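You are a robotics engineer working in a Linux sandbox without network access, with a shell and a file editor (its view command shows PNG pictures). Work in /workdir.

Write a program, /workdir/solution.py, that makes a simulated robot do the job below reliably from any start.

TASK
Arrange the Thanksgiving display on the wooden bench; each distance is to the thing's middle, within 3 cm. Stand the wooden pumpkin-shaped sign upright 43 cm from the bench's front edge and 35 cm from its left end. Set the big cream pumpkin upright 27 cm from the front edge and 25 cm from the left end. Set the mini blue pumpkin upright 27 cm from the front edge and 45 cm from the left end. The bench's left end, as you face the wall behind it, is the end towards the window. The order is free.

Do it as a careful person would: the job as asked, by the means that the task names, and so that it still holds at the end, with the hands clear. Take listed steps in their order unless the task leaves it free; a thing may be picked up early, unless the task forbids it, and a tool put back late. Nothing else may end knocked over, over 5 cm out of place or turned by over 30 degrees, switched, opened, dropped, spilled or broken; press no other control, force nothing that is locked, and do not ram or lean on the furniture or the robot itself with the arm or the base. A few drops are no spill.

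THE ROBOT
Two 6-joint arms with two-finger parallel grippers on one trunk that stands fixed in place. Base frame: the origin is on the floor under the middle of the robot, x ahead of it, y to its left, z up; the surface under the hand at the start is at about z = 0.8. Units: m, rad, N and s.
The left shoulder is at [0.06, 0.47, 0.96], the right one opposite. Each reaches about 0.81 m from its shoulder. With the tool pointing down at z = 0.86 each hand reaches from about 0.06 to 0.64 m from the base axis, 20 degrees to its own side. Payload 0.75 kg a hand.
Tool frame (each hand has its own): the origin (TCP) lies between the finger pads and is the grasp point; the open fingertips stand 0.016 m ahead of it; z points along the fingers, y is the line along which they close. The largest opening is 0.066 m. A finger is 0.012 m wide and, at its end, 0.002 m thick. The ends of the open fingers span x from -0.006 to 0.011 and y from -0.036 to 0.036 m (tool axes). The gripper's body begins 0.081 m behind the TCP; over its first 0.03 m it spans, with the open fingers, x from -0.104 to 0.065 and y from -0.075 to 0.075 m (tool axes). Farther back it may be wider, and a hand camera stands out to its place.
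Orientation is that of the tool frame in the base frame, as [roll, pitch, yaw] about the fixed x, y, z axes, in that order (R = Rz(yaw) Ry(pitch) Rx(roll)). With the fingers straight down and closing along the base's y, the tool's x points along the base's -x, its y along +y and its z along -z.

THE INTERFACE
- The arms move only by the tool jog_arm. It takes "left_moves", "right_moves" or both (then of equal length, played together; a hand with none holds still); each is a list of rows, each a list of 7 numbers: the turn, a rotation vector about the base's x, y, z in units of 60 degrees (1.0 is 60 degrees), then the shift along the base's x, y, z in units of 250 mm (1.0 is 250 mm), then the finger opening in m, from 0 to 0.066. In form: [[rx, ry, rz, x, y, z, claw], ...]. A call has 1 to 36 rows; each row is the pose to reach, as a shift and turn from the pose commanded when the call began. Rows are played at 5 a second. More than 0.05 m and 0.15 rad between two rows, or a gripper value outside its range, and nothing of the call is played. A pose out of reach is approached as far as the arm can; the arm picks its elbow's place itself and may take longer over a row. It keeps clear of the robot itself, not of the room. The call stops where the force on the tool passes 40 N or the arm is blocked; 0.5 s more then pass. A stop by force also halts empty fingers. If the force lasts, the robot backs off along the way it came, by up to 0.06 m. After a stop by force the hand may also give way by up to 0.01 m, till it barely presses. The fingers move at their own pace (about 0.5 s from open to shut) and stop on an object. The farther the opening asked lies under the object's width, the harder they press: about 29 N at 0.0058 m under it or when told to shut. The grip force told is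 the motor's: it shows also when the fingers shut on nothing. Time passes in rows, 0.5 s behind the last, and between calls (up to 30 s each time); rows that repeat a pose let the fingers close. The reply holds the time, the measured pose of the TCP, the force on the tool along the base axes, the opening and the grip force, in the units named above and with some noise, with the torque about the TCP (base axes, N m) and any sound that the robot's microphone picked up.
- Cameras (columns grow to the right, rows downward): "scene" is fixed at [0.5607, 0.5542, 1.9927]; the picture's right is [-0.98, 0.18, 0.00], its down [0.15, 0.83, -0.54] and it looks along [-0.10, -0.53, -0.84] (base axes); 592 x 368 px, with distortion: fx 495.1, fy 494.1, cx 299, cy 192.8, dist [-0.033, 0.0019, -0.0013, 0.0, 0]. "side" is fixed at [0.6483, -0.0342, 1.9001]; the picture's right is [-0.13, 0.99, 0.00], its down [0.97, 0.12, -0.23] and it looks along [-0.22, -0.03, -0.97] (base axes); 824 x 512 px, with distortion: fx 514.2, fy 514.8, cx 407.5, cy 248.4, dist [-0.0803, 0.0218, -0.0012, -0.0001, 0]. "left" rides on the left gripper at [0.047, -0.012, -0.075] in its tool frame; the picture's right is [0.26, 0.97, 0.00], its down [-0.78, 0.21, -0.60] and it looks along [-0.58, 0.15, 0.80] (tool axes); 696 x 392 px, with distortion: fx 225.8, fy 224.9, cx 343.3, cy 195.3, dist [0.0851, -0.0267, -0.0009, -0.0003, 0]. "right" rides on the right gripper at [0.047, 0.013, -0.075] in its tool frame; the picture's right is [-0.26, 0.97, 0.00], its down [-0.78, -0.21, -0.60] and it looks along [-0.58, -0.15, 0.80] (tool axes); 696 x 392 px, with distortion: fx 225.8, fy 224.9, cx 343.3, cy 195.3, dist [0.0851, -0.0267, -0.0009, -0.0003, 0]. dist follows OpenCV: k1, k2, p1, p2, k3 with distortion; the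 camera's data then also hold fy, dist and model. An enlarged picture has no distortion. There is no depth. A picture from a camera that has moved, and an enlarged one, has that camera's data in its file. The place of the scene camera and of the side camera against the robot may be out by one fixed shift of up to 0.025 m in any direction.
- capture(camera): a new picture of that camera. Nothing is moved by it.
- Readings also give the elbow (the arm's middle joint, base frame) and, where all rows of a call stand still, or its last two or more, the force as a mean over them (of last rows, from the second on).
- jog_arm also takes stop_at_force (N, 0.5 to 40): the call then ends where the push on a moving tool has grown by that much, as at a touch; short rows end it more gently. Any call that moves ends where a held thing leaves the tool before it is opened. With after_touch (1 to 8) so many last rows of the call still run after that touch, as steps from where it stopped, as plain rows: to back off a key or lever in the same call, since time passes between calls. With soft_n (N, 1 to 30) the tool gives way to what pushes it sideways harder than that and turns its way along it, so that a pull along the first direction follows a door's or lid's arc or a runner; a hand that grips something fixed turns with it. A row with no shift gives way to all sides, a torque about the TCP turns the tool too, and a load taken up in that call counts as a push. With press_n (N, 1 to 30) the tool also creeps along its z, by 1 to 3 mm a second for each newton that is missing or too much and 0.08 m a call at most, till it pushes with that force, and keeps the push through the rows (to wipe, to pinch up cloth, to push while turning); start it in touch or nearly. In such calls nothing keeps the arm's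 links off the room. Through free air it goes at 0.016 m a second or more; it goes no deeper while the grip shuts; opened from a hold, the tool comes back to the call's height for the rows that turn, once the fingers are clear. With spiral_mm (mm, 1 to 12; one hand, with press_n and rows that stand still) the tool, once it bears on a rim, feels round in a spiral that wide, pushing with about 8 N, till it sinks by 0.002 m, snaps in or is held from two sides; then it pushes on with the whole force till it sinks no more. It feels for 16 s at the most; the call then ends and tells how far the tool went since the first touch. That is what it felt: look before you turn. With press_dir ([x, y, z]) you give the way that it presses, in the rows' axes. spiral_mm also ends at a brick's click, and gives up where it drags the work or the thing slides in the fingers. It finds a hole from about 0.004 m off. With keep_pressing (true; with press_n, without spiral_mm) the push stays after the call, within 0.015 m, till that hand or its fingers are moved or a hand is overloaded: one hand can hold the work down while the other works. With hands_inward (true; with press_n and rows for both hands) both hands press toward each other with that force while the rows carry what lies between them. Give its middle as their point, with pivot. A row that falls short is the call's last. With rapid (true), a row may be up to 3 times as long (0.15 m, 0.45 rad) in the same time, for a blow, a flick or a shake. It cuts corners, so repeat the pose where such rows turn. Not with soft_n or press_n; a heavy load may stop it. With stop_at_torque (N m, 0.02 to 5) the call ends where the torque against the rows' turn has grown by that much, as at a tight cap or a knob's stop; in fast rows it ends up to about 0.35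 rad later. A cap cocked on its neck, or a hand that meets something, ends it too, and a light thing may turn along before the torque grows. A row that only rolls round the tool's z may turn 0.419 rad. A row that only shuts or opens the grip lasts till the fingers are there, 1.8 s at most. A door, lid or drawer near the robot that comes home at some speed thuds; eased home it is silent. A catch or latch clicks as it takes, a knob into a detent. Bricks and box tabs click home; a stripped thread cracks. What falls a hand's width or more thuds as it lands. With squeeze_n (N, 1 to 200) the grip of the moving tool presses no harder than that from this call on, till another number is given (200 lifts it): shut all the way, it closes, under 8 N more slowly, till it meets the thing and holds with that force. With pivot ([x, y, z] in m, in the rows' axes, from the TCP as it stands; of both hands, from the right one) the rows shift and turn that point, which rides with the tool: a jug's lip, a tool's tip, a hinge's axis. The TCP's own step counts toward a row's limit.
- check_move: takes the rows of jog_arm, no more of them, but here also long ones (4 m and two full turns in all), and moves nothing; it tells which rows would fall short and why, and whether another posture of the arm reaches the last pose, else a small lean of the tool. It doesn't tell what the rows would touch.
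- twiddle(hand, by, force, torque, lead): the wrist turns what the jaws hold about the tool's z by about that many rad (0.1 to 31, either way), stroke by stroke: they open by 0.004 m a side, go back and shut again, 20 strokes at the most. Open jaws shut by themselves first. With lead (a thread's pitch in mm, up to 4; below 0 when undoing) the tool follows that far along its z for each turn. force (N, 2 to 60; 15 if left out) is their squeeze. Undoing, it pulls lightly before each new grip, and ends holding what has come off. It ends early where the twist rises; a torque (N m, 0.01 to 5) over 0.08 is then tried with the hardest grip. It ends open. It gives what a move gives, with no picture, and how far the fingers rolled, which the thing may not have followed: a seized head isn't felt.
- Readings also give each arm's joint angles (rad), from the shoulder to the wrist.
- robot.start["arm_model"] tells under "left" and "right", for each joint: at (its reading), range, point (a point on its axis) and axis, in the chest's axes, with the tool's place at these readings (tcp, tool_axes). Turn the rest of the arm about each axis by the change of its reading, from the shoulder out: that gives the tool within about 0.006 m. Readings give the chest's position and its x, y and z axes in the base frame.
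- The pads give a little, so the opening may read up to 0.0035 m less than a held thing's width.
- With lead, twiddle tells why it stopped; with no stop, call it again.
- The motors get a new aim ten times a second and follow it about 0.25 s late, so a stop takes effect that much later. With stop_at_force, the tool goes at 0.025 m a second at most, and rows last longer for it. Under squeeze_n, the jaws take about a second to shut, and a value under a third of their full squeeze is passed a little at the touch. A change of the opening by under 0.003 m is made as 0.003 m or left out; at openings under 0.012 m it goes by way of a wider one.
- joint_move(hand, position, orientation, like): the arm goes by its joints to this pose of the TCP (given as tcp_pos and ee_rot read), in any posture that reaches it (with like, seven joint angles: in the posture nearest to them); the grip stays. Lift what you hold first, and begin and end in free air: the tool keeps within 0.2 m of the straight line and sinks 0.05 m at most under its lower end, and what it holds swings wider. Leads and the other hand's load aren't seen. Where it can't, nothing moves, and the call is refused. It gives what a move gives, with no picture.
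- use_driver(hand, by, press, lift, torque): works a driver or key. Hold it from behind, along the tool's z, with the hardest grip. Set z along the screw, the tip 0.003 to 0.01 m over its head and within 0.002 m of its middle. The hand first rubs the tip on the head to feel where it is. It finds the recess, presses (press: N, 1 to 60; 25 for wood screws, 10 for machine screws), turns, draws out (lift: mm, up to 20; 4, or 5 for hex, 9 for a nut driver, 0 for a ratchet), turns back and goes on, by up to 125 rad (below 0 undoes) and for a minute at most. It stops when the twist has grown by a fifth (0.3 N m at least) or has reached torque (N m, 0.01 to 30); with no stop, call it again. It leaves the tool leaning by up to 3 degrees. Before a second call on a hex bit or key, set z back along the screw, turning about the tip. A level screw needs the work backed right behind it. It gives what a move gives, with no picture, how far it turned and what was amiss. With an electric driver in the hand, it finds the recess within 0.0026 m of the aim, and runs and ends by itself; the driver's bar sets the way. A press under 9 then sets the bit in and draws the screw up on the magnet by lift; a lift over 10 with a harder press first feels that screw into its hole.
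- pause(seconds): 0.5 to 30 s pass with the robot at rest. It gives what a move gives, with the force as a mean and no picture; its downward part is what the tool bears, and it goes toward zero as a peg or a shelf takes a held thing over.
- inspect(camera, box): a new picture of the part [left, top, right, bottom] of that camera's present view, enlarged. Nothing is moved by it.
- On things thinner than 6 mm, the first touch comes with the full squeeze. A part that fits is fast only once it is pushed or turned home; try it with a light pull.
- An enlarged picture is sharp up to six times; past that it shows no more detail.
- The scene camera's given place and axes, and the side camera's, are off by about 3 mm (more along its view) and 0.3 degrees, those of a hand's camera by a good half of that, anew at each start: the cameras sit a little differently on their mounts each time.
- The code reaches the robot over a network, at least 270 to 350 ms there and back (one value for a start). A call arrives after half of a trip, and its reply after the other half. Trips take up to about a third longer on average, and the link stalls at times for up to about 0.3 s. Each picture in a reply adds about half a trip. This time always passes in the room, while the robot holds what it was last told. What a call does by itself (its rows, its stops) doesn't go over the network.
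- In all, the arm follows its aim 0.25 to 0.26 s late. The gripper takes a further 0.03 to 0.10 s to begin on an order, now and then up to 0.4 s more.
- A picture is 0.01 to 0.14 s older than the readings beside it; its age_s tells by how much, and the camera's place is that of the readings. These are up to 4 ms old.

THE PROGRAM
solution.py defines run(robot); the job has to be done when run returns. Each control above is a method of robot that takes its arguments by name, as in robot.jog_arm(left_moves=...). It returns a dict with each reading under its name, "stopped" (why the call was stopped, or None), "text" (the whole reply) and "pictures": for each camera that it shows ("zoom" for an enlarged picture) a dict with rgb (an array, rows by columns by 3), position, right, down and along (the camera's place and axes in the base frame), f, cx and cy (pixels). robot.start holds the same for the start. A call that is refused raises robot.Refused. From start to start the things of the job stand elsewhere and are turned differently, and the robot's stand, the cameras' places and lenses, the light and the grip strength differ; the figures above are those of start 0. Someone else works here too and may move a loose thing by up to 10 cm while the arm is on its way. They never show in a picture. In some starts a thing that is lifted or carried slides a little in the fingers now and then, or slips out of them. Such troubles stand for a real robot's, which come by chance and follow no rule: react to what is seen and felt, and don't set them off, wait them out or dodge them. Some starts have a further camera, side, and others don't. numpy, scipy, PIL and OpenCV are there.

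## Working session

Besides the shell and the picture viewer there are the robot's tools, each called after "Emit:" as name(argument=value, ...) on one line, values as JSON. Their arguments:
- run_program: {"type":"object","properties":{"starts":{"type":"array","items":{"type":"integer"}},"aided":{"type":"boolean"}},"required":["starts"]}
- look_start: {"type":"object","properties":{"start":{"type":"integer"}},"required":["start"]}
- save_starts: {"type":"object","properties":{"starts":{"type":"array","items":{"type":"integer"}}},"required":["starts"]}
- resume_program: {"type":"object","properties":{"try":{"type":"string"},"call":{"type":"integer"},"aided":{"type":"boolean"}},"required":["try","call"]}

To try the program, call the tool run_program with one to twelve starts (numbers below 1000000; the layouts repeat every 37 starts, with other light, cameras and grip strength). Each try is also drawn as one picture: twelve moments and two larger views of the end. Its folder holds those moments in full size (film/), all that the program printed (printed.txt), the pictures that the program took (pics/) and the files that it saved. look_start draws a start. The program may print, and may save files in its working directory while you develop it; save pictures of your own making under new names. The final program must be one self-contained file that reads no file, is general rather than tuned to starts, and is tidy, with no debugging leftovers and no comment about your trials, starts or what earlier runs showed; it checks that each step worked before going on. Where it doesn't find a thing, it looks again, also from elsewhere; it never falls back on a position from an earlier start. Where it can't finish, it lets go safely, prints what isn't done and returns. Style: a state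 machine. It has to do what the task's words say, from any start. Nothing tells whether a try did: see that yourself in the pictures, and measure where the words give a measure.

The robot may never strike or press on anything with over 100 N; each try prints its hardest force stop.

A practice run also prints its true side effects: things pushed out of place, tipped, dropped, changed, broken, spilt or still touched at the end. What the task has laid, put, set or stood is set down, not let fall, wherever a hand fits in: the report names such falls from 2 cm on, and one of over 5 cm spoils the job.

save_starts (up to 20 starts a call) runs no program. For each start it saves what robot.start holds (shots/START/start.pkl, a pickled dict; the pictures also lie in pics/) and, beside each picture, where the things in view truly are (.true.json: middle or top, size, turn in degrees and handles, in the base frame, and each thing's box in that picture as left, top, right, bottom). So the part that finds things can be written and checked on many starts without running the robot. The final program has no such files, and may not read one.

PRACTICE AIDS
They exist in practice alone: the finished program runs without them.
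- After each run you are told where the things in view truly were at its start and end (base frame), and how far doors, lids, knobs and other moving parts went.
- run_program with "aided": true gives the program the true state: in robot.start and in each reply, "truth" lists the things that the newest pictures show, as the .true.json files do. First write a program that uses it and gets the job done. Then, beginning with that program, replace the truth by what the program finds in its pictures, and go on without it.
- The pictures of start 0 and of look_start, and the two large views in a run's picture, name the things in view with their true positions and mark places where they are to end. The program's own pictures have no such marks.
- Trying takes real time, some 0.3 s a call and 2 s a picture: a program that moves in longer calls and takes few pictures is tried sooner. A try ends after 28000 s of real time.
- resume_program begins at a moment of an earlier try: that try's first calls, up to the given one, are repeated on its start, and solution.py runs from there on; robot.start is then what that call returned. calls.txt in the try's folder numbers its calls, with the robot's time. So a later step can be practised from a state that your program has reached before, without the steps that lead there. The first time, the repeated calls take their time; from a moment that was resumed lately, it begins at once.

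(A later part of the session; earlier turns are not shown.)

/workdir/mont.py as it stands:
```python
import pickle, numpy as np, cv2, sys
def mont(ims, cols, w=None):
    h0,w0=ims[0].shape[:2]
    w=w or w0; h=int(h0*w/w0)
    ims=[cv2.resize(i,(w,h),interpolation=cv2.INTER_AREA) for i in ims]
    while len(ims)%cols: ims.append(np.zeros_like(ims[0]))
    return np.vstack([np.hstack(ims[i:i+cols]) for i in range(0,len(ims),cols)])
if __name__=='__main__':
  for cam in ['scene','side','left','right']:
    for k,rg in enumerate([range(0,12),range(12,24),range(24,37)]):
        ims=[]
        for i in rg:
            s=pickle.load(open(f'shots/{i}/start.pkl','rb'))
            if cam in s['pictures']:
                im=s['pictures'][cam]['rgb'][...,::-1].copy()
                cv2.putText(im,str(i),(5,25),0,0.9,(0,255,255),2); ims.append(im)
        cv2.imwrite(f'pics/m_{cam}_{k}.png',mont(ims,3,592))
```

```bash
cd /workdir && cp keep/v2.py solution.py && md5sum solution.py && grep -v "^ *$" runs/036_start5015/printed.txt | awk '/PLAN wooden/{exit} {print}' | grep -v " swing\| survey \| park\| rise" | cut -c1-190 | head -230
```

```text
edb0fd52428130cc27010c83fb405eaf  solution.py
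1    pic left  [cream [ 0.298 -0.004  0.856] y93 t0] [mini [ 0.293 -0.19   0.83 ] y65 t0] [wooden [ 0.576 -0.188  0.922] y0 t1]
     look True c  [ 1 -9  0] yaw 177 | w  [  5 -10   0] yaw 0 | m  [  2 -12   0] yaw -95
     study cream pumpkin 0.29 est-true [ 3 -8  0] yaw -139 z 0/0 tilt 0/0
PLAN cream pumpkin left final=True pitch 63 az -126>-91 rel -170 D 0.517 to [0.474 0.112] yaw 79
19 50s approach L [0.299 0.562 1.102] w44.1 F5 Fz-4   
20 54s approach L [0.393 0.316 1.103] w44.1 F17 Fz-9   
21 58s approach L [0.288 0.08  1.097] w44.1 F16 Fz7   
23 62s approach L [0.333 0.029 0.984] w44.1 F15 Fz4   
     ahead True 0.39 E [ -1 -14  13] [ 1.6 -0.  -1.1] est-true [ 6 -7  0] yaw -138 z 0/0 tilt 0/0 off [17.8 -5.8 95.5]
26 67s align L [0.324 0.03  0.933] w44.1 F13 Fz1   
     ahead True 0.38 E [  2 -18  13] [ 3.  -0.2 -1.3] est-true [ 6 -7  0] yaw -137 z 0/0 tilt 0/0 off [ 0.4 -4.3 46.8]
28 70s align L [0.311 0.026 0.909] w44.1 F10 Fz-6   
     ahead True 0.33 E [  5 -19  14] [ 4.8 -0.3 -1.5] est-true [ 6 -7  0] yaw -137 z 0/0 tilt 0/0 off [-0.6  0.4 22.1]
30 73s align L [0.307 0.015 0.897] w44.1 F2 Fz-2   
31 75s align L [0.305 0.016 0.891] w44.1 F8 Fz-2   
     ahead True 0.35 E [  8 -20  18] [ 6.5 -1.  -1.7] est-true [ 6 -7  0] yaw -136 z 0/0 tilt 0/0 off [ 1.1 -2.6  4.1]
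33 78s take L [0.305 0.017 0.889] w44.1 F12 Fz5   
34 80s take L [0.304 0.017 0.889] w44.4 F13 Fz1   
35 82s take L [0.304 0.017 0.889] w44.1 F13 Fz1   
36 85s take L [0.302 0.015 0.89 ] w0.0 F5 Fz4    [cream [ 0.295 -0.005  0.856] y97 t0]
37 88s release L [0.302 0.014 0.89 ] w44.1 F3 Fz3    [cream [ 0.293 -0.004  0.856] y98 t0]
38 92s withdraw L [0.321 0.061 0.964] w44.1 F4 Fz-3   
     look False c  [ 1 -9  0] yaw -141 | w  [  5 -10   0] yaw 0 | m  [  3 -12   0] yaw -95
     study cream pumpkin 0.37 est-true [ 3 -8  0] yaw -142 z 0/0 tilt 0/0
PLAN cream pumpkin left final=True pitch 54 az -134>-99 rel -180 D 0.518 to [0.474 0.112] yaw 81
44 113s approach L [0.298 0.559 1.103] w44.1 F3 Fz-0   
45 118s approach L [0.391 0.318 1.103] w44.1 F17 Fz-8   
46 123s approach L [0.295 0.083 1.097] w44.1 F5 Fz-0   
48 127s approach L [0.34  0.036 0.978] w44.1 F13 Fz-4   
     ahead True 0.48 E [  2 -17  10] [ 0.3  1.9 -1. ] est-true [ 6 -8  0] yaw -141 z 0/0 tilt 0/0 off [16.9 -9.1 91.4]
51 131s align L [0.324 0.036 0.932] w44.1 F6 Fz-2   
     ahead True 0.51 E [  6 -21  10] [ 1.7  2.6 -1.5] est-true [ 6 -8  0] yaw -139 z 0/0 tilt 0/0 off [-1.7 -5.4 47.4]
53 134s align L [0.309 0.029 0.915] w44.1 F14 Fz0   
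     ahead True 0.49 E [  8 -23  11] [ 3.2  3.4 -2.4] est-true [ 6 -8  0] yaw -137 z 0/0 tilt 0/0 off [ 1.4 -4.2 25.5]
55 137s align L [0.298 0.021 0.893] w44.1 F4 Fz-2   
     ahead True 0.47 E [ 10 -25  11] [ 4.4  4.  -3.4] est-true [ 6 -8  0] yaw -135 z 0/0 tilt 0/0 off [ 0.3 -2.1  0.4]
57 140s take L [0.298 0.021 0.893] w0.0 F2 Fz-2   
58 144s release L [0.299 0.021 0.893] w44.1 F3 Fz-3   
59 148s withdraw L [0.325 0.066 0.975] w44.1 F10 Fz1   
     look False c  [ 1 -8  0] yaw -135 | w  [  5 -10   0] yaw 0 | m  [  2 -12   0] yaw -95
     study cream pumpkin 0.33 est-true [ 3 -8  0] yaw -140 z 0/0 tilt 0/0
PLAN cream pumpkin left final=True pitch 63 az -132>-97 rel -180 D 0.522 to [0.474 0.112] yaw 83
65 172s approach L [0.298 0.559 1.105] w44.1 F1 Fz1   
66 177s approach L [0.386 0.307 1.106] w44.1 F17 Fz-9   
67 181s approach L [0.281 0.085 1.098] w44.1 F1 Fz-1   
69 186s approach L [0.332 0.027 0.984] w44.1 F16 Fz5   
     ahead True 0.43 E [  1 -12  11] [ 0.9  1.5 -0.9] est-true [ 4 -7  0] yaw -139 z 0/0 tilt 0/0 off [12.4 -9.  95.9]
72 190s align L [0.317 0.027 0.935] w44.1 F9 Fz-0   
     ahead True 0.45 E [  5 -13  10] [ 1.6  1.8 -1.1] est-true [ 4 -7  0] yaw -138 z 0/0 tilt 0/0 off [-3.1 -2.6 48. ]
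74 193s align L [0.306 0.018 0.919] w44.1 F7 Fz1   
     ahead True 0.41 E [  7 -13  10] [ 2.5  2.3 -1.7] est-true [ 4 -7  0] yaw -137 z 0/0 tilt 0/0 off [ 0.5 -2.4 26.6]
76 196s align L [0.299 0.011 0.894] w44.1 F8 Fz-0   
     ahead True 0.43 E [  9 -14   9] [ 3.7  3.1 -2.6] est-true [ 4 -7  0] yaw -135 z 0/0 tilt 0/0 off [-2.1 -2.6 -0.5]
78 199s take L [0.295 0.011 0.893] w44.1 F8 Fz-2   
79 202s take L [0.295 0.012 0.893] w0.0 F13 Fz-1   
80 205s release L [0.295 0.012 0.893] w44.4 F5 Fz-3   
81 209s withdraw L [0.314 0.049 0.984] w44.4 F11 Fz2   
     look False c  [ 0 -9  0] yaw -135 | w  [  5 -10   0] yaw -0 | m  [  2 -12   0] yaw -95
     study cream pumpkin 0.39 est-true [ 3 -7  0] yaw -145 z 0/0 tilt 0/0
PLAN cream pumpkin left final=True pitch 63 az -117>-92 rel -160 D 0.508 to [0.474 0.112] yaw 68
87 233s approach L [0.297 0.56  1.104] w44.4 F2 Fz1   
88 241s approach L [0.296 0.066 1.098] w44.4 F6 Fz2   
90 245s approach L [0.32  0.034 0.984] w44.4 F8 Fz-3   
     ahead True 0.39 E [ -3 -21   9] [ 2.6  0.8 -0.8] est-true [ 2 -7  0] yaw -144 z 0/0 tilt 0/0 off [21.3 -5.1 88.4]
93 249s align L [0.316 0.04  0.937] w44.4 F4 Fz-3   
     ahead True 0.35 E [  1 -22  11] [ 4.3  0.3 -0.6] est-true [ 2 -7  0] yaw -144 z 0/0 tilt 0/0 off [-0.6 -4.4 51. ]
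95 252s align L [0.307 0.031 0.918] w44.4 F8 Fz2   
     ahead True 0.35 E [  3 -23  13] [ 5.9  0.  -0.7] est-true [ 2 -7  0] yaw -144 z 0/0 tilt 0/0 off [ 2.1 -2.6 29.8]
97 256s align L [0.3   0.019 0.89 ] w44.4 F10 Fz0   
     ahead True 0.31 E [  7 -21  17] [ 7.1 -0.4 -0.9] est-true [ 2 -7  0] yaw -143 z 0/0 tilt 0/0 off [-0.7 -3.3  3.7]
99 258s take L [0.297 0.018 0.89 ] w44.4 F4 Fz1   
100 260s take L [0.297 0.018 0.89 ] w45.1 F4 Fz-0   
101 262s take L [0.297 0.018 0.89 ] w44.4 F5 Fz4   
102 265s take L [0.296 0.018 0.891] w0.0 F6 Fz4    [cream [ 0.288 -0.007  0.856] y100 t0]
103 268s release L [0.293 0.017 0.891] w44.1 F3 Fz2   
104 273s withdraw L [0.31  0.065 0.967] w44.1 F6 Fz-1   
     look False c  [ 2 -7  0] yaw -146 | w  [  5 -10   0] yaw 0 | m  [  2 -12   0] yaw -95
     study cream pumpkin 0.37 est-true [ 4 -7  0] yaw -163 z 0/0 tilt 0/0
PLAN cream pumpkin left final=True pitch 63 az 8>-2 rel -20 D 0.531 to [0.474 0.112] yaw 18
109 294s approach L [0.299 0.558 1.102] w44.1 F1 Fz-0   
110 301s approach L [0.238 0.069 1.097] w44.1 F8 Fz-6   
112 305s approach L [ 0.255 -0.017  0.986] w44.1 F3 Fz0   
     ahead True 0.41 E [  2   9 -10] [-0.1  2.2 -0.1] est-true [ 1 -8  0] yaw -163 z 0/0 tilt 0/0 off [ 2.2 -8.9 80. ]
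115 308s align L [ 0.266 -0.024  0.958] w44.1 F14 Fz-4   
     ahead True 0.39 E [ 4  9 -9] [-0.   1.9 -0. ] est-true [ 1 -8  0] yaw -163 z 0/0 tilt 0/0 off [ 1.1 -0.5 50.7]
117 312s align L [ 0.277 -0.024  0.935] w44.1 F5 Fz1   
     ahead True 0.37 E [ 5  7 -8] [ 0.5  2.1 -0.1] est-true [ 1 -8  0] yaw -162 z 0/0 tilt 0/0 off [ 0.6  2.5 25.8]
119 315s align L [ 0.289 -0.02   0.909] w44.1 F4 Fz-3   
120 317s align L [ 0.29  -0.02   0.912] w44.1 F4 Fz-1   
     ahead True 0.35 E [ 6  6 -7] [ 1.1  2.2 -0.1] est-true [ 1 -8  0] yaw -162 z 0/0 tilt 0/0 off [ 2.5  1.7 -0.2]
122 319s take L [ 0.286 -0.018  0.909] w44.1 F5 Fz-2   
123 321s take L [ 0.287 -0.019  0.913] w44.1 F2 Fz-2   
124 324s take L [ 0.289 -0.018  0.915] w0.0 F9 Fz-3    [cream [ 0.288 -0.006  0.856] y102 t0]
125 327s release L [ 0.288 -0.019  0.915] w44.1 F3 Fz-1   
126 332s withdraw L [ 0.242 -0.025  0.999] w44.1 F21 Fz4   
     look False c  [ 1 -9  0] yaw -162 | w  [  5 -10   0] yaw 0 | m  [  2 -12   0] yaw -95
     study cream pumpkin 0.39 est-true [ 3 -8  0] yaw -143 z 0/0 tilt 0/0
PLAN cream pumpkin left final=True pitch 45 az -132>-102 rel -180 D 0.507 to [0.474 0.112] yaw 78
131 353s approach L [0.299 0.561 1.103] w44.1 F3 Fz-2   
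132 357s approach L [0.395 0.312 1.1  ] w44.1 F17 Fz-7   
133 362s approach L [0.307 0.073 1.097] w44.1 F14 Fz-8   
135 366s approach L [0.342 0.042 0.967] w44.1 F7 Fz2   
     ahead True 0.59 E [  5 -18  12] [ 0.2  3.2 -0. ] est-true [ 5 -6  0] yaw -143 z 0/0 tilt 0/0 off [ 16.7 -14.9  89.8]
138 370s align L [0.318 0.04  0.926] w44.1 F12 Fz0   
     ahead True 0.54 E [  9 -20  13] [ 1.2  4.2 -0.4] est-true [ 5 -6  0] yaw -141 z 0/0 tilt 0/0 off [-2.3 -5.5 50. ]
140 373s align L [0.3   0.031 0.909] w44.1 F7 Fz-1   
     ahead True 0.48 E [ 13 -20  13] [ 1.6  5.4 -1.1] est-true [ 5 -6  0] yaw -139 z 0/0 tilt 0/0 off [-1.7 -1.  26.3]
142 376s align L [0.287 0.016 0.892] w44.1 F7 Fz-1   
     ahead True 0.40 E [ 13 -17  13] [ 1.8  5.1 -1. ] est-true [ 5 -6  0] yaw -140 z 0/0 tilt 0/0 off [0.8 2.4 2.3]
144 379s take L [0.288 0.013 0.89 ] w44.1 F2 Fz-2   
145 382s take L [0.289 0.013 0.891] w0.0 F4 Fz-1   
146 385s release L [0.289 0.013 0.891] w44.1 F4 Fz-1   
147 390s withdraw L [0.322 0.065 0.964] w44.1 F3 Fz-2   
     look False c  [ 2 -8  0] yaw -140 | w  [  5 -10   0] yaw 0 | m  [  3 -12   0] yaw -95
     study cream pumpkin 0.39 est-true [ 3 -7  0] yaw -151 z 0/0 tilt 0/0
PLAN cream pumpkin left final=True pitch 72 az -130>-85 rel -170 D 0.530 to [0.474 0.112] yaw 85
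153 413s approach L [0.3   0.56  1.102] w44.1 F2 Fz2   
154 418s approach L [0.379 0.304 1.108] w44.1 F16 Fz-10   
155 422s approach L [0.265 0.086 1.098] w44.1 F5 Fz2   
157 427s approach L [0.316 0.015 0.992] w44.1 F10 Fz-5   
     ahead True 0.42 E [-5 -4  7] [-1.   1.  -0.4] est-true [ 1 -8  0] yaw -151 z 0/0 tilt 0/0 off [ 6.4  1.2 97. ]
160 431s align L [0.31  0.007 0.944] w44.1 F7 Fz-2   
     ahead True 0.36 E [-3 -9  9] [ 0.3  0.8 -0.6] est-true [ 1 -8  0] yaw -150 z 0/0 tilt 0/0 off [ 0.5 -4.  49.8]
162 434s align L [0.302 0.004 0.917] w44.1 F8 Fz-1   
     ahead True 0.40 E [  0 -12   9] [ 2.5  0.6 -1.2] est-true [ 1 -8  0] yaw -149 z 0/0 tilt 0/0 off [ 2.4 -3.7 21.4]
164 437s align L [0.297 0.004 0.896] w44.1 F3 Fz-3   
     ahead True 0.39 E [  1 -14   9] [ 4.5  0.6 -1.8] est-true [ 1 -8  0] yaw -147 z 0/0 tilt 0/0 off [ 0.  -3.1  0.2]
166 440s take L [0.296 0.006 0.896] w44.1 F8 Fz-3   
167 442s take L [0.296 0.006 0.896] w0.0 F8 Fz-2   
168 446s release L [0.295 0.006 0.896] w44.1 F5 Fz-3   
169 450s withdraw L [0.31  0.034 0.99 ] w44.1 F3 Fz-3   
     look False c  [ 1 -8  0] yaw -147 | w  [  5 -10   0] yaw 0 | m  [  2 -12   0] yaw -95
     study cream pumpkin 0.38 est-true [ 3 -8  0] yaw -146 z 0/0 tilt 0/0
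PLAN cream pumpkin left final=True pitch 45 az -125>-100 rel -170 D 0.496 to [0.474 0.112] yaw 70
175 475s approach L [0.3   0.559 1.103] w44.1 F1 Fz0   
176 480s approach L [0.405 0.306 1.1  ] w44.1 F16 Fz-8   
177 484s approach L [0.319 0.062 1.097] w44.1 F2 Fz-2   
179 488s approach L [0.334 0.046 0.968] w44.1 F5 Fz1   
     ahead True 0.43 E [  8 -22  15] [ 1.2  2.3 -0.5] est-true [ 7 -8  0] yaw -145 z 0/0 tilt 0/0 off [ 23.1 -15.1  89.9]
182 492s align L [0.314 0.047 0.922] w44.1 F3 Fz-2   
     ahead True 0.39 E [ 11 -22  13] [ 0.4  3.  -0.1] est-true [ 7 -8  0] yaw -146 z 0/0 tilt 0/0 off [-5.1 -2.6 49.4]
184 496s align L [0.301 0.03  0.909] w44.1 F5 Fz-1   
     ahead True 0.47 E [ 13 -18  12] [ 0.2  3.8 -0.1] est-true [ 7 -8  0] yaw -146 z 0/0 tilt 0/0 off [-3.1  0.1 27.6]
186 499s align L [0.29  0.013 0.891] w44.1 F2 Fz-2   
     ahead True 0.44 E [ 13 -19  13] [ 1.2  3.7 -0.1] est-true [ 7 -8  0] yaw -145 z 0/0 tilt 0/0 off [0.7 0.3 0.9]
188 502s take L [0.29  0.013 0.891] w0.0 F1 Fz-1   
189 506s release L [0.29  0.013 0.892] w44.1 F1 Fz-1   
190 510s withdraw L [0.32  0.065 0.966] w44.1 F5 Fz-2   
     look False c  [ 1 -9  0] yaw -145 | w  [  5 -10   0] yaw 0 | m  [  3 -12   0] yaw -95
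     study cream pumpkin 0.39 est-true [ 5 -7  0] yaw -139 z 0/0 tilt 0/0
PLAN cream pumpkin left final=True pitch 63 az -138>-98 rel 170 D 0.531 to [0.474 0.112] yaw 92
196 532s approach L [0.299 0.558 1.103] w44.1 F1 Fz1   
197 537s approach L [0.378 0.309 1.105] w44.1 F17 Fz-9   
198 542s approach L [0.272 0.092 1.097] w44.1 F4 Fz1   
200 546s approach L [0.328 0.021 0.986] w44.1 F6 Fz1   
     ahead True 0.50 E [ 3 -7 11] [-0.3  1.6 -0.7] est-true [ 5 -7  0] yaw -139 z 0/0 tilt 0/0 off [ 8.5 -5.2 99.2]
203 551s align L [0.313 0.016 0.932] w44.1 F5 Fz-5   
     ahead True 0.49 E [ 6 -9 10] [ 0.   1.8 -0.8] est-true [ 5 -7  0] yaw -138 z 0/0 tilt 0/0 off [-4.4 -3.1 44.5]
205 553s align L [0.301 0.009 0.92 ] w44.1 F3 Fz-3   
     ahead True 0.47 E [ 7 -9  9] [ 0.5  2.3 -1.1] est-true [ 5 -7  0] yaw -137 z 0/0 tilt 0/0 off [ 0.9 -1.3 26.6]
207 556s align L [0.292 0.003 0.898] w44.1 F2 Fz-1   
208 559s align L [0.293 0.002 0.895] w44.1 F3 Fz-0   
     ahead True 0.57 E [  8 -10   8] [ 1.2  3.6 -1.4] est-true [ 5 -7  0] yaw -137 z 0/0 tilt 0/0 off [-0.5 -1.3 -0.9]
210 562s take L [0.293 0.002 0.895] w0.0 F1 Fz-1   
211 565s release L [0.293 0.002 0.895] w44.1 F1 Fz-1   
212 570s withdraw L [0.319 0.031 0.984] w44.1 F5 Fz-3   
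     look False c  [ 1 -9  0] yaw -137 | w  [  5 -10   0] yaw 0 | m  [  2 -12   0] yaw -95
     study cream pumpkin 0.38 est-true [ 4 -6  0] yaw 31 z 0/0 tilt 0/0
PLAN cream pumpkin left final=True pitch 63 az -128>-83 rel 10 D 0.517 to [0.474 0.112] yaw -93
218 591s approach L [0.3   0.56  1.103] w44.1 F2 Fz1   
219 595s approach L [0.388 0.309 1.107] w44.1 F16 Fz-9   
220 600s approach L [0.271 0.07  1.099] w44.1 F2 Fz-2   
222 604s approach L [0.314 0.016 0.984] w44.1 F13 Fz4   
     ahead True 0.45 E [  4 -13  11] [2.  2.7 2.4] est-true [ 4 -8  0] yaw 30 z 0/0 tilt 0/0 off [ 10.6 -10.9  96.1]
225 608s align L [0.296 0.015 0.935] w44.1 F8 Fz-1   
     ahead True 0.45 E [  5 -14   8] [2.8 3.1 3.1] est-true [ 4 -8  0] yaw 29 z 0/0 tilt 0/0 off [-1.8  0.9 45. ]
227 611s align L [0.29  0.006 0.921] w44.1 F2 Fz-2   
     ahead True 0.46 E [  5 -15   7] [2.9 3.2 3.3] est-true [ 4 -8  0] yaw 29 z 0/0 tilt 0/0 off [ 1.2 -0.8 26.2]
229 614s align L [ 0.284 -0.002  0.897] w44.1 F14 Fz-4   
     ahead True 0.35 E [  5 -13   7] [3.2 3.2 3.4] est-true [ 4 -8  0] yaw 29 z 0/0 tilt 0/0 off [-2.7  1.3  1.6]
231 617s take L [ 0.282 -0.006  0.898] w44.1 F2 Fz-1   
232 620s take L [ 0.282 -0.007  0.9  ] w11.9 F13 Fz4    [cream [ 0.287 -0.009  0.856] y107 t0]
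233 622s lift L [ 0.282 -0.004  0.909] w11.9 F8 Fz-4    [cream [ 0.285 -0.006  0.865] y107 t1]
     load 0.40 0.37 E [  5 -13   7] [3.2 3.2 3.4] est-true [ 6 -7  1] yaw 22 z 10/9 tilt 0/1 grip [  5   0 107] slid 2 
236 627s carry L [0.318 0.024 0.913] w11.5 F13 Fz-2    [cream [0.323 0.022 0.868] y119 t1]
     load 0.43 0.31 E [  5 -13   7] [2.4 3.8 3.4] est-true [ 3 -7  2] yaw 23 z 14/12 tilt 0/1 grip [  4   1 107] slid 2 
239 632s carry L [0.352 0.051 0.914] w11.5 F6 Fz-6    [cream [0.358 0.049 0.868] y129 t2]
     load 0.44 0.33 E [  5 -13   7] [1.8 4.2 3.3] est-true [ 1 -7  2] yaw 22 z 14/12 tilt 0/2 grip [  4   1 107] slid 3 
242 636s carry L [0.381 0.07  0.913] w11.5 F9 Fz-2    [cream [0.387 0.069 0.866] y136 t2]
     load 0.47 0.36 E [  5 -13   7] [1.3 4.4 3.4] est-true [  0 -10   2] yaw 22 z 12/10 tilt 0/2 grip [  2   0 108] slid 6 
245 639s carry L [0.408 0.088 0.915] w11.5 F9 Fz-3    [cream [0.415 0.087 0.868] y142 t2]
     load 0.46 0.33 E [  5 -13   7] [0.8 4.5 3.3] est-true [  0 -11   3] yaw 22 z 15/12 tilt 0/2 grip [  1   0 108] slid 6 
248 643s carry L [0.438 0.107 0.916] w11.5 F8 Fz-4    [cream [0.446 0.107 0.867] y149 t2]
     load 0.42 0.37 E [  5 -13   7] [0.2 4.5 3.3] est-true [-2 -9  5] yaw 22 z 16/11 tilt 0/2 grip [  4   1 107] slid 3 
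251 647s carry L [0.468 0.122 0.914] w11.5 F11 Fz-2    [cream [0.476 0.122 0.865] y155 t2]
     load 0.46 0.36 E [  5 -13   7] [-0.2  4.5  3.3] est-true [ -1 -13   4] yaw 22 z 13/9 tilt 0/2 grip [  1   0 108] slid 6 
254 651s set_down L [0.466 0.122 0.907] w11.5 F11 Fz-6    [cream [0.473 0.122 0.858] y155 t3]
255 653s set_down L [0.468 0.12  0.906] w11.5 F17 Fz-6    [cream [0.476 0.121 0.857] y155 t2]
256 655s set_down L [0.468 0.12  0.906] w11.5 F2 Fz2   
     load 0.43 0.36 E [  5 -13   7] [-0.3  4.6  3.3] est-true [ -2 -13   4] yaw 22 z 5/1 tilt 1/2 grip [  1  -1 108] slid 6 
259 658s set_down L [0.469 0.12  0.905] w11.5 F9 Fz4   
     load 0.42 0.36 E [  5 -13   7] [-0.3  4.6  3.3] est-true [ -1 -12   3] yaw 22 z 4/1 tilt 1/2 grip [  1  -1 109] slid 6 
262 662s set_down L [0.469 0.12  0.905] w11.9 F11 Fz10   
     load 0.42 0.34 E [  5 -13   7] [-0.3  4.6  3.3] est-true [ -2 -10   4] yaw 22 z 5/1 tilt 0/1 grip [  4   0 107] slid 3 
265 665s set_down L [0.469 0.119 0.905] w11.9 F14 Fz12    [cream [0.477 0.119 0.857] y155 t1]
     load 0.44 0.35 E [  5 -13   7] [-0.3  4.6  3.3] est-true [ -2 -10   5] yaw 21 z 5/0 tilt 1/1 grip [  4   0 107] slid 3 
268 668s set_down L [0.469 0.119 0.904] w11.9 F15 Fz15   
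269 670s set_down L [0.466 0.126 0.907] w11.9 F9 Fz-3    [cream [0.475 0.123 0.858] y155 t4]
270 673s release L [0.466 0.128 0.907] w44.1 F12 Fz-3    [cream [0.477 0.119 0.856] y155 t0]
271 677s withdraw L [0.462 0.166 0.995] w44.1 F9 Fz1   
     look False c  [ 3 -7  0] yaw 22 | w  [  5 -10   0] yaw 0 | m  [  2 -12   0] yaw -95
     study wooden sign 0.56 est-true [ 5 -9  0] yaw 0 z 0/0 tilt 0/1
```

```bash
cd /workdir && ls runs/036_start5015/pics | head -60 | tr '\n' ' '; echo; grep -h "study cream" runs/036_*/printed.txt | cut -c1-80 | awk '{print $4, $(NF-4)}' | tr '\n' ';'; echo; for d in runs/036_*; do echo "$(basename $d): $(grep 'study cream' $d/printed.txt | sed 's/.*pumpkin \([0-9.]*\).*yaw \([-0-9]*\).*/\1:\2/' | tr '\n' ' ') | empty grips $(grep -c 'take . .*w0\.0' $d/printed.txt)"; done; cat dev/aheads.py | head -60; cat dev/lib.py
```

```text
000_left.json 000_left.png 000_right.json 000_right.png 000_scene.json 000_scene.png 000_side.json 000_side.png 001_left.json 001_left.png 002_right.json 002_right.png 008_left.json 008_left.png 011_left.json 011_left.png 014_left.json 014_left.png 016_left.json 016_left.png 019_left.json 019_left.png 022_scene.json 022_scene.png 023_scene.json 023_scene.png 024_zoom.json 024_zoom.png 030_scene.json 030_scene.png 032_scene.json 032_scene.png 033_left.json 033_left.png 035_left.json 035_left.png 038_left.json 038_left.png 042_left.json 042_left.png 056_scene.json 056_scene.png 057_zoom.json 057_zoom.png 063_scene.json 063_scene.png 065_scene.json 065_scene.png 066_left.json 066_left.png 068_left.json 068_left.png 070_left.json 070_left.png 073_left.json 073_left.png 082_scene.json 082_scene.png 083_zoom.json 083_zoom.png 
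0.21 -7;0.28 4;0.38 -118;0.39 -125;0.32 -19;0.39 -12;0.34 -1;0.35 -2;0.29 -2;0.28 0;0.30 10;0.31 -1;0.37 -1;0.39 -3;0.29 -139;0.37 -142;0.33 -140;0.39 -145;0.37 -163;0.39 -143;0.39 -151;0.38 -146;0.39 -139;0.38 31;0.31 19;0.36 2;0.33 113;0.33 13;0.27 -12;0.31 27;0.29 20;0.32 14;
036_start5000: 0.21:-7 0.28:4 0.38:-118 0.39:-125 0.32:-19  | empty grips 2
036_start5003: 0.39:-12  | empty grips 0
036_start5006: 0.34:-1 0.35:-2 0.29:-2  | empty grips 0
036_start5009: 0.28:0 0.30:10 0.31:-1  | empty grips 0
036_start5012: 0.37:-1 0.39:-3  | empty grips 0
036_start5015: 0.29:-139 0.37:-142 0.33:-140 0.39:-145 0.37:-163 0.39:-143 0.39:-151 0.38:-146 0.39:-139 0.38:31  | empty grips 9
036_start5018: 0.31:19 0.36:2  | empty grips 0
036_start5021: 0.33:113 0.33:13  | empty grips 0
036_start5024: 0.27:-12  | empty grips 0
036_start5027: 0.31:27  | empty grips 0
036_start5030: 0.29:20  | empty grips 0
036_start5033: 0.32:14  | empty grips 0
# replays aided runs with their own code, and saves every approach's look_ahead inputs:  aheads.py PREFIX...
import sys,glob,pickle,os,types,numpy as np,cv2
exec(open('holds.py').read().split("P=lambda")[0])
P=lambda p:(p.place.copy(),p.axes.copy())
for d in sorted(sum([glob.glob(f'/workdir/runs/{p}*') for p in sys.argv[1:]],[])):
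    if os.path.exists(d+'/aheads.pkl') or not os.path.exists(d+'/log.pkl'): continue
    src=open(d+'/solution.py').read(); no_side='NO_SIDE=True' in src
    M=types.ModuleType('m'); sys.modules['m']=M; exec(src.split('# ---- development tracing')[0],M.__dict__)
    R=Fake(d)
    if no_side: R.start['pictures'].pop('side')
    out=[]; old=M.Guide.look_ahead; oldl=M.Guide.look_at_load
    def new(g):
        if not hasattr(g,'rec'):
            g.rec=dict(name=g.thing.name,side=g.arm.side,grip=P(g.grip),wood=dict(g.eyes.wood),pose=P(g.thing.pose),
               mounts={c:(P(m.prior),m.error.copy()) for c,m in g.eyes.mounts.items()},things={t.name:P(t.pose) for t in g.eyes.things if t.pose},looks=[],bench=P(g.eyes.bench),loads=[]); out.append(g.rec)
        n=R.n; r=old(g); g.rec['looks'].append(dict(entry=R.L[n+1],tool=P(g.tool),pose=P(g.thing.pose),ok=r)); return r
    def newl(g):
        n=R.n; r=oldl(g)
        if len(g.rec['loads'])<1: g.rec['loads'].append(dict(entry=R.L[n+1],grip=P(g.grip),taken=P(g.taken),ok=r))
        return r
    M.Guide.look_ahead=new; M.Guide.look_at_load=newl
    try: M.run(R); end='full'
    except Out: end='diverged'
    for h in out:
        for l in h['looks']+h['loads']:
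            e=l['entry']; e['pic']={**e['pic'],'rgb':cv2.imencode('.png',e['pic']['rgb'])[1]}
    pickle.dump(out,open(d+'/aheads.pkl','wb')); print(d,end,R.n,[(h['name'][0],len(h['looks'])) for h in out],flush=True)
import sys,time,pickle,glob,numpy as np,cv2
sys.path.insert(0,'/workdir'); sys.path.insert(0,'/workdir/dev')
import geo
from mont import mont
for f in sorted(glob.glob('/workdir/src/[a-f]*.py')): exec(compile(open(f).read(),f,'exec'))
np.set_printoptions(precision=1,suppress=True,linewidth=220)
KEY={'cream':90,'mini':30,'wooden':0}
NAME={n.split()[0]:n for n in PLACES}
def truth_pose(t):
    k=t['name'].split()[0]; yaw=np.radians(t['yaw']+KEY[k]); P=Pose.standing(t['centre'][0],t['centre'][1],yaw)
    return P.shifted(P.axes@[0,.013,0]) if k=='wooden' else P
def load(i):
    import json
    s=pickle.load(open(f'/workdir/shots/{i}/start.pkl','rb')); T={}
    for c in s['pictures']:
        for t in json.load(open(f'/workdir/shots/{i}/pics/000_{c}.true.json'))['things']:
            if t['centre'][0]<.87: T[t['name'].split()[0]]=t
    return s,T
class Still:
    def __init__(s,r): s.start=r
def mkview(pic,cam,reading,wood=None):
    link=Link(Still(reading)); arms={h:Arm(link,h) for h in ('left','right')}
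    if cam in arms:
        v=View(pic,Unknown(camera_pose(pic),.008,3,arms[cam].tool.place)); v.hide_fingers(arms[cam].tool.inverse()@camera_pose(pic),arms[cam].opening)
    else:
        v=View(pic,Unknown(camera_pose(pic),.012,.3))
        for a in arms.values(): v.hide_arm(a)
    v.wood=v.wood_colour() if wood is None else wood; v.develop(v.wood); v.rgb=pic['rgb']; return v
def draw(v,outlines,centre=None,rad=None,size=300,text='',gain=1.5):
    im=np.clip(v.rgb[...,::-1]*float(gain),0,255).astype(np.uint8); im[v.free==0]=im[v.free==0]//2+np.uint8([40,0,40])
    if centre is None: k=size/im.shape[1]; o=np.zeros(2); sz=(size,int(im.shape[0]*k))
    else:
        c=v.project(centre[None])[0]; r=rad*v.scale(centre[None])[0]; k=size/(2*r); o=c-r; sz=(size,size)
    im=cv2.warpAffine(im,np.array([[k,0,-k*o[0]],[0,k,-k*o[1]]]),sz,flags=cv2.INTER_CUBIC)
    for ol in outlines:
        if ol.view is not v: continue
        for p,s in zip((v.project(ol.body.pose.outer(ol.points))-o)*k,ol.support()):
            cv2.circle(im,(int(p[0]*4),int(p[1]*4)),5,(0,int(255*s),int(255*(1-s))),-1,cv2.LINE_AA,2)
    cv2.putText(im,text,(3,14),0,.45,(0,255,255),1,cv2.LINE_AA); return im
STARTS=list(range(40))+list(range(1000,1010))+list(range(501010,501015))+list(range(901015,901020))
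```

```bash
cd /workdir && grep -v "^ *$" runs/036_start5012/printed.txt | awk '/PLAN wooden/{p=1} p' | grep -E "PLAN|lift|carry|level|set_down|INSECURE|find|get_clear|take" | cut -c1-200 | head -170
```

```text
PLAN wooden sign right final=False pitch 32 az 33>8 rel 33 D 0.527 to [ 0.505 -0.05 ] yaw -24
95 209s take R [ 0.59  -0.122  1.022] w55.9 F16 Fz3   
96 211s take R [ 0.59  -0.127  1.02 ] w55.9 F2 Fz-0   
97 213s take R [ 0.59  -0.124  1.023] w55.9 F4 Fz-1   
98 216s take R [ 0.59  -0.124  1.024] w22.0 F1 Fz-0   
99 218s lift R [ 0.588 -0.126  1.032] w22.0 F9 Fz-9    [wooden [ 0.601 -0.139  0.93 ] y1 t2]
102 222s carry R [ 0.589 -0.12   1.037] w22.0 F7 Fz-7    [wooden [ 0.604 -0.137  0.936] y0 t0]
105 226s carry R [ 0.58  -0.112  1.039] w22.0 F8 Fz-6    [wooden [ 0.593 -0.13   0.937] y-6 t1]
108 229s carry R [ 0.568 -0.104  1.036] w22.0 F9 Fz-9    [wooden [ 0.58  -0.123  0.934] y-10 t1]
111 233s carry R [ 0.555 -0.091  1.042] w22.0 F7 Fz-3    [wooden [ 0.567 -0.11   0.939] y-13 t1]
114 236s carry R [ 0.542 -0.085  1.036] w22.0 F9 Fz-8    [wooden [ 0.552 -0.105  0.933] y-16 t0]
117 240s carry R [ 0.529 -0.071  1.039] w22.0 F10 Fz-10    [wooden [ 0.539 -0.092  0.935] y-18 t0]
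120 243s carry R [ 0.516 -0.06   1.039] w22.0 F8 Fz-6    [wooden [ 0.526 -0.081  0.936] y-21 t1]
123 246s carry R [ 0.501 -0.049  1.039] w22.0 F9 Fz-5    [wooden [ 0.51  -0.07   0.936] y-23 t1]
126 250s carry R [ 0.488 -0.041  1.042] w22.0 F8 Fz-6    [wooden [ 0.497 -0.062  0.939] y-25 t1]
129 253s set_down R [ 0.489 -0.041  1.033] w22.0 F17 Fz-11    [wooden [ 0.497 -0.062  0.93 ] y-25 t1]
130 256s set_down R [ 0.488 -0.041  1.027] w22.0 F19 Fz-12    [wooden [ 0.496 -0.062  0.924] y-25 t1]
131 258s set_down R [ 0.49  -0.042  1.026] w22.0 F7 Fz-7    [wooden [ 0.497 -0.062  0.922] y-25 t1]
132 260s set_down R [ 0.49  -0.042  1.026] w22.0 F14 Fz-9   
135 263s set_down R [ 0.489 -0.042  1.026] w22.0 F10 Fz0   
PLAN wooden sign left final=True pitch 26 az -79>-39 rel -54 D 0.558 to [0.627 0.026] yaw 15
160 332s take L [ 0.493 -0.045  1.018] w55.9 F8 Fz-3   
161 334s take L [ 0.494 -0.044  1.018] w23.6 F4 Fz1   
162 337s lift L [ 0.493 -0.043  1.025] w22.4 F8 Fz-7    [wooden [ 0.487 -0.061  0.929] y-28 t4]
165 340s carry L [ 0.495 -0.044  1.02 ] w22.4 F3 Fz2 stopped in row 6 (left hand): the force on the tool passed its limit at 40 N (the readings   [wooden [ 0.493 -0.062  0.924] y-27 t2]
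168 343s carry L [ 0.493 -0.044  1.019] w22.4 F10 Fz-3 stopped in row 5 (left hand): the force on the tool passed its limit at 40 N (the readings  
171 347s carry L [ 0.497 -0.044  1.023] w22.4 F2 Fz-2 stopped in row 7 (left hand): the force on the tool passed its limit at 40 N (the readings   [wooden [ 0.496 -0.062  0.928] y-26 t1]
174 350s carry L [ 0.499 -0.039  1.031] w22.4 F21 Fz-8    [wooden [ 0.497 -0.061  0.936] y-28 t1]
177 353s carry L [ 0.497 -0.041  1.026] w22.4 F10 Fz-3 stopped in row 4 (left hand): the force on the tool passed its limit at 40 N (the readings   [wooden [ 0.496 -0.061  0.93 ] y-27 t1]
180 356s carry L [ 0.495 -0.043  1.018] w22.4 F8 Fz-1 stopped in row 5 (left hand): the force on the tool passed its limit at 40 N (the readings   [wooden [ 0.495 -0.061  0.922] y-26 t1]
183 359s carry L [ 0.495 -0.042  1.018] w22.4 F3 Fz0 stopped in row 6 (left hand): the force on the tool passed its limit at 40 N (the readings  
186 363s carry L [ 0.499 -0.038  1.032] w22.4 F11 Fz-10    [wooden [ 0.496 -0.061  0.937] y-28 t3]
189 366s carry L [ 0.495 -0.04   1.02 ] w22.4 F19 Fz-5 stopped in row 5 (left hand): the force on the tool passed its limit at 40 N (the readings   [wooden [ 0.493 -0.06   0.925] y-27 t2]
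192 370s carry L [ 0.509 -0.04   1.024] w22.4 F28 Fz-10    [wooden [ 0.513 -0.058  0.93 ] y-21 t1]
195 372s carry L [ 0.507 -0.038  1.021] w22.4 F13 Fz-5 stopped in row 3 (left hand): the force on the tool passed its limit at 40 N (the readings   [wooden [ 0.51  -0.057  0.926] y-21 t1]
     load 0.39 0.57 E [-3 -2  2] [-1.3  1.1  1.6] est-true [  1  -7 -11] yaw -0 z -6/4 tilt 2/1 grip [-16  10 229] slid 15 INSECURE
     find 0.58 E [-3 -2  3] [-1.3  1.3  1.9] est-true [ 1 -6 -9] yaw -0 z -6/3 tilt 1/1 lean [-1.1  0.8] grip [-15   9 229]
200 378s set_down L [ 0.506 -0.04   1.016] w22.4 F13 Fz-9    [wooden [ 0.509 -0.057  0.922] y-21 t1]
201 380s set_down L [ 0.507 -0.04   1.016] w22.4 F26 Fz-5   
204 383s set_down L [ 0.507 -0.039  1.016] w22.4 F25 Fz-2   
PLAN wooden sign left final=True pitch 26 az -74>-39 rel -54 D 0.558 to [0.627 0.026] yaw 15
229 452s take L [ 0.508 -0.04   1.021] w23.6 F4 Fz-0    [wooden [ 0.511 -0.056  0.922] y-22 t1]
230 455s lift L [ 0.507 -0.039  1.031] w22.0 F18 Fz-2    [wooden [ 0.501 -0.056  0.932] y-24 t5]
233 459s carry L [ 0.507 -0.042  1.023] w22.0 F22 Fz-6    [wooden [ 0.508 -0.058  0.925] y-22 t2]
236 462s carry L [ 0.505 -0.041  1.021] w22.0 F17 Fz-4 stopped in row 4 (left hand): the force on the tool passed its limit at 40 N (the readings   [wooden [ 0.507 -0.057  0.923] y-22 t1]
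239 465s carry L [ 0.509 -0.038  1.022] w22.0 F23 Fz-11    [wooden [ 0.511 -0.055  0.925] y-20 t1]
242 468s carry L [ 0.508 -0.038  1.022] w22.0 F2 Fz-1 stopped in row 3 (left hand): the force on the tool passed its limit at 40 N (the readings  
245 471s carry L [ 0.509 -0.039  1.019] w22.0 F8 Fz-1 stopped in row 6 (left hand): the force on the tool passed its limit at 40 N (the readings   [wooden [ 0.512 -0.055  0.922] y-19 t1]
248 474s carry L [ 0.509 -0.036  1.019] w22.0 F8 Fz-2 stopped in row 6 (left hand): the force on the tool passed its limit at 40 N (the readings   [wooden [ 0.512 -0.053  0.922] y-19 t0]
251 477s carry L [ 0.507 -0.039  1.025] w22.0 F34 Fz-8    [wooden [ 0.512 -0.056  0.928] y-20 t1]
254 480s carry L [ 0.507 -0.038  1.024] w19.8 F7 Fz-2 stopped in row 3 (left hand): the force on the tool passed its limit at 40 N (the readings   [wooden [ 0.508 -0.052  0.924] y-19 t2]
     find 0.60 E [ 4 -6  1] [-1.1 -1.7  0.7] est-true [ 1 -4 -5] yaw -1 z -3/2 tilt 4/1 lean [-3.9 -1. ] grip [-10  -3 228]
257 484s level L [ 0.495 -0.037  1.023] w19.0 F19 Fz-5 stopped in row 7 (left hand): the force on the tool passed its limit at 40 N (the readings   [wooden [ 0.498 -0.049  0.923] y-19 t1]
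     find 0.61 E [ 4 -5  1] [-1.  -2.   1.1] est-true [ 2 -5 -5] yaw -1 z -4/1 tilt 3/1 lean [-2.8 -1.5] grip [-10  -5 228]
260 488s level L [ 0.484 -0.039  1.022] w18.6 F9 Fz-3 stopped in row 7 (left hand): the force on the tool passed its limit at 40 N (the readings   [wooden [ 0.489 -0.05   0.922] y-19 t1]
     find 0.59 E [ 3 -6  1] [-1.  -2.1  1.2] est-true [ 2 -4 -6] yaw 0 z -6/0 tilt 3/1 lean [-2.6  0.3] grip [-11  -5 229]
263 493s level L [ 0.473 -0.035  1.038] w18.6 F9 Fz-8    [wooden [ 0.476 -0.043  0.936] y-16 t2]
     find 0.62 E [ 3 -6  0] [-1.  -2.3  1.8] est-true [ 0 -5 -6] yaw 0 z 9/15 tilt 4/2 lean [-4.2  0.6] grip [-11  -5 229]
266 498s level L [ 0.459 -0.028  1.035] w18.6 F9 Fz-6    [wooden [ 0.468 -0.033  0.929] y-14 t1]
     find 0.58 E [ 2 -3 -1] [-0.9 -2.6  2.5] est-true [ 0 -3 -4] yaw -0 z 4/7 tilt 1/1 lean [-0.9  1. ] grip [-10  -7 230]
269 503s set_down L [ 0.459 -0.027  1.028] w18.6 F6 Fz-6    [wooden [ 0.466 -0.031  0.922] y-14 t1]
270 506s set_down L [ 0.461 -0.027  1.03 ] w18.6 F4 Fz-3    [wooden [ 0.468 -0.031  0.922] y-13 t1]
273 508s set_down L [ 0.462 -0.027  1.031] w18.6 F6 Fz-3   
PLAN wooden sign left final=True pitch 26 az -88>-58 rel -76 D 0.558 to [0.627 0.026] yaw 18
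298 577s take L [ 0.461 -0.015  1.023] w55.5 F5 Fz3   
299 579s take L [ 0.461 -0.015  1.023] w55.5 F9 Fz5   
300 581s take L [ 0.461 -0.015  1.022] w55.1 F4 Fz4   
301 584s take L [ 0.462 -0.013  1.02 ] w23.2 F6 Fz5   
302 586s lift L [ 0.46  -0.012  1.026] w22.4 F14 Fz-3    [wooden [ 0.46  -0.031  0.927] y-13 t3]
305 590s carry L [ 0.464 -0.011  1.029] w22.4 F9 Fz-6    [wooden [ 0.469 -0.032  0.931] y-11 t2]
308 594s carry L [ 0.463 -0.011  1.038] w22.4 F10 Fz-7    [wooden [ 0.47  -0.03   0.939] y-12 t0]
311 597s carry L [ 0.479 -0.014  1.036] w22.4 F8 Fz-8    [wooden [ 0.487 -0.032  0.938] y-8 t1]
314 601s carry L [ 0.494 -0.015  1.036] w22.4 F9 Fz-6    [wooden [ 0.505 -0.033  0.939] y-6 t1]
317 604s carry L [ 0.51  -0.014  1.033] w22.4 F8 Fz-8    [wooden [ 0.521 -0.031  0.937] y-3 t1]
320 608s carry L [ 0.528 -0.015  1.037] w22.4 F13 Fz-5    [wooden [ 0.539 -0.033  0.942] y0 t1]
323 611s carry L [ 0.541 -0.007  1.038] w22.4 F13 Fz-4    [wooden [ 0.554 -0.025  0.943] y3 t2]
326 615s carry L [ 0.561 -0.001  1.034] w22.4 F8 Fz-7    [wooden [ 0.573 -0.02   0.939] y6 t2]
329 618s carry L [0.574 0.004 1.037] w22.4 F5 Fz-5    [wooden [ 0.587 -0.013  0.943] y8 t1]
     load 0.39 0.45 E [ 1 -2  3] [-0.4 -0.3  0. ] est-true [ 0 -7 -8] yaw 2 z 13/21 tilt 2/1 grip [-12  13 226] slid 14 INSECURE
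     find 0.58 E [ 1 -1  2] [-0.3 -0.5  0.4] est-true [-1 -3 -7] yaw -1 z 14/21 tilt 3/1 lean [-3.  -0.5] grip [-13   6 224]
334 624s level L [0.565 0.001 1.018] w22.4 F11 Fz-3 stopped in row 7 (left hand): the force on the tool passed its limit at 40 N (the readings   [wooden [ 0.58  -0.013  0.924] y9 t2]
     find 0.61 E [ 2 -2  2] [-0.3 -0.8  0.3] est-true [-3 -1 -5] yaw -1 z -3/2 tilt 2/2 lean [-2.2 -0.2] grip [-12   1 223]
337 628s set_down L [0.567 0.003 1.018] w22.4 F19 Fz-9    [wooden [ 0.58  -0.011  0.924] y10 t2]
340 631s set_down L [0.565 0.002 1.018] w22.4 F25 Fz-1   
PLAN wooden sign left final=True pitch 20 az -30>-25 rel -40 D 0.555 to [0.627 0.026] yaw 15
360 681s take L [0.58  0.008 1.022] w22.0 F3 Fz0    [wooden [ 0.581 -0.01   0.922] y7 t1]
361 683s lift L [0.577 0.007 1.053] w16.0 F10 Fz-3 stopped in row 7 (left hand): the held thing left the tool; the commanded pose is now the    [wooden [ 0.575 -0.015  0.922] y8 t0]
     find 0.56 E [-4 -3  5] [-1.2 -3.3  0.1] est-true [2 2 4] yaw 1 z 4/0 tilt 1/0 lean [-1.2 -0.3] grip [ -5   3 255]
364 688s get_clear L [0.578 0.008 1.054] w27.7 F6 Fz0   
365 691s get_clear L [0.577 0.008 1.094] w27.7 F15 Fz2   
PLAN wooden sign left final=True pitch 20 az -32>-27 rel -40 D 0.554 to [0.627 0.026] yaw 14
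386 742s take L [0.574 0.001 1.018] w55.9 F6 Fz-1   
387 745s take L [0.575 0.002 1.019] w21.7 F6 Fz0    [wooden [ 0.575 -0.016  0.922] y6 t1]
388 748s lift L [0.575 0.002 1.025] w21.7 F20 Fz-5    [wooden [ 0.573 -0.019  0.928] y7 t2]
391 751s carry L [0.574 0.001 1.029] w21.7 F19 Fz-7    [wooden [ 0.575 -0.016  0.932] y7 t1]
394 755s carry L [0.587 0.011 1.042] w19.4 F6 Fz-6    [wooden [ 0.583 -0.006  0.943] y12 t3]
397 759s carry L [0.58  0.002 1.035] w19.4 F11 Fz-6    [wooden [ 0.576 -0.014  0.935] y9 t2]
400 762s carry L [0.601 0.011 1.033] w19.0 F12 Fz-10    [wooden [ 0.593 -0.005  0.934] y10 t4]
     find 0.59 E [-14  -3   5] [-4.4 -0.1  2.8] est-true [ 0  1 -1] yaw 2 z 11/12 tilt 3/4 lean [-3.  -0.6] grip [-10   0 226]
403 767s level L [0.589 0.004 1.025] w19.0 F13 Fz-9    [wooden [ 0.585 -0.011  0.924] y10 t2]
     find 0.57 E [-13  -4   5] [-4.6 -0.3  2.4] est-true [0 1 1] yaw 1 z 3/2 tilt 1/2 lean [-1.1 -0.3] grip [ -9  -1 227]
406 772s set_down L [0.587 0.002 1.025] w19.0 F7 Fz-7    [wooden [ 0.583 -0.013  0.923] y10 t1]
409 774s set_down L [0.588 0.002 1.025] w19.0 F22 Fz-2   
PLAN wooden sign left final=True pitch 20 az -29>-29 rel -40 D 0.551 to [0.628 0.026] yaw 12
431 829s take L [0.581 0.005 1.019] w22.0 F3 Fz0    [wooden [ 0.582 -0.015  0.922] y9 t1]
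432 831s lift L [0.581 0.005 1.024] w22.0 F16 Fz-7    [wooden [ 0.581 -0.016  0.928] y10 t2]
435 835s carry L [0.578 0.003 1.03 ] w22.0 F21 Fz-7    [wooden [ 0.581 -0.015  0.933] y10 t1]
438 838s carry L [0.595 0.015 1.04 ] w22.0 F10 Fz-9    [wooden [ 0.599 -0.004  0.945] y11 t1]
441 842s carry L [0.595 0.015 1.029] w22.0 F9 Fz-8    [wooden [ 0.598 -0.004  0.933] y10 t1]
444 845s carry L [0.612 0.023 1.038] w22.0 F15 Fz-4    [wooden [0.616 0.004 0.942] y11 t1]
447 848s carry L [0.622 0.031 1.032] w22.0 F6 Fz-6    [wooden [0.626 0.013 0.936] y10 t1]
450 852s set_down L [0.621 0.031 1.022] w21.7 F19 Fz-10    [wooden [0.624 0.013 0.926] y10 t1]
451 854s set_down L [0.623 0.031 1.018] w22.0 F19 Fz-4    [wooden [0.626 0.012 0.922] y10 t1]
452 856s set_down L [0.623 0.031 1.018] w21.7 F14 Fz-7   
453 858s set_down L [0.623 0.032 1.018] w21.7 F14 Fz-3   
456 861s set_down L [0.623 0.032 1.018] w21.7 F20 Fz0   
PLAN mini pumpkin right final=True pitch 63 az 10>5 rel 10 D 0.496 to [ 0.471 -0.086] yaw -5
475 916s take R [ 0.353 -0.094  0.828] w56.2 F2 Fz1   
476 918s lift R [ 0.353 -0.094  0.844] w56.2 F4 Fz-3    [mini [ 0.355 -0.094  0.846] y-21 t1]
479 922s carry R [ 0.39  -0.095  0.838] w56.2 F4 Fz-2    [mini [ 0.392 -0.095  0.84 ] y-23 t0]
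482 926s carry R [ 0.428 -0.09   0.843] w56.2 F1 Fz-1    [mini [ 0.43  -0.09   0.845] y-24 t0]
485 930s carry R [ 0.467 -0.086  0.841] w56.2 F2 Fz-1    [mini [ 0.469 -0.087  0.844] y-26 t0]
488 934s set_down R [ 0.468 -0.087  0.837] w56.2 F1 Fz-1    [mini [ 0.47  -0.087  0.839] y-26 t1]
489 936s set_down R [ 0.468 -0.085  0.831] w56.2 F2 Fz-0    [mini [ 0.47  -0.086  0.833] y-26 t0]
490 938s set_down R [ 0.468 -0.085  0.828] w56.2 F2 Fz-2    [mini [ 0.47  -0.086  0.83 ] y-26 t0]
491 940s set_down R [ 0.469 -0.085  0.828] w56.2 F5 Fz4   
494 943s set_down R [ 0.467 -0.087  0.828] w56.2 F4 Fz-3   
```

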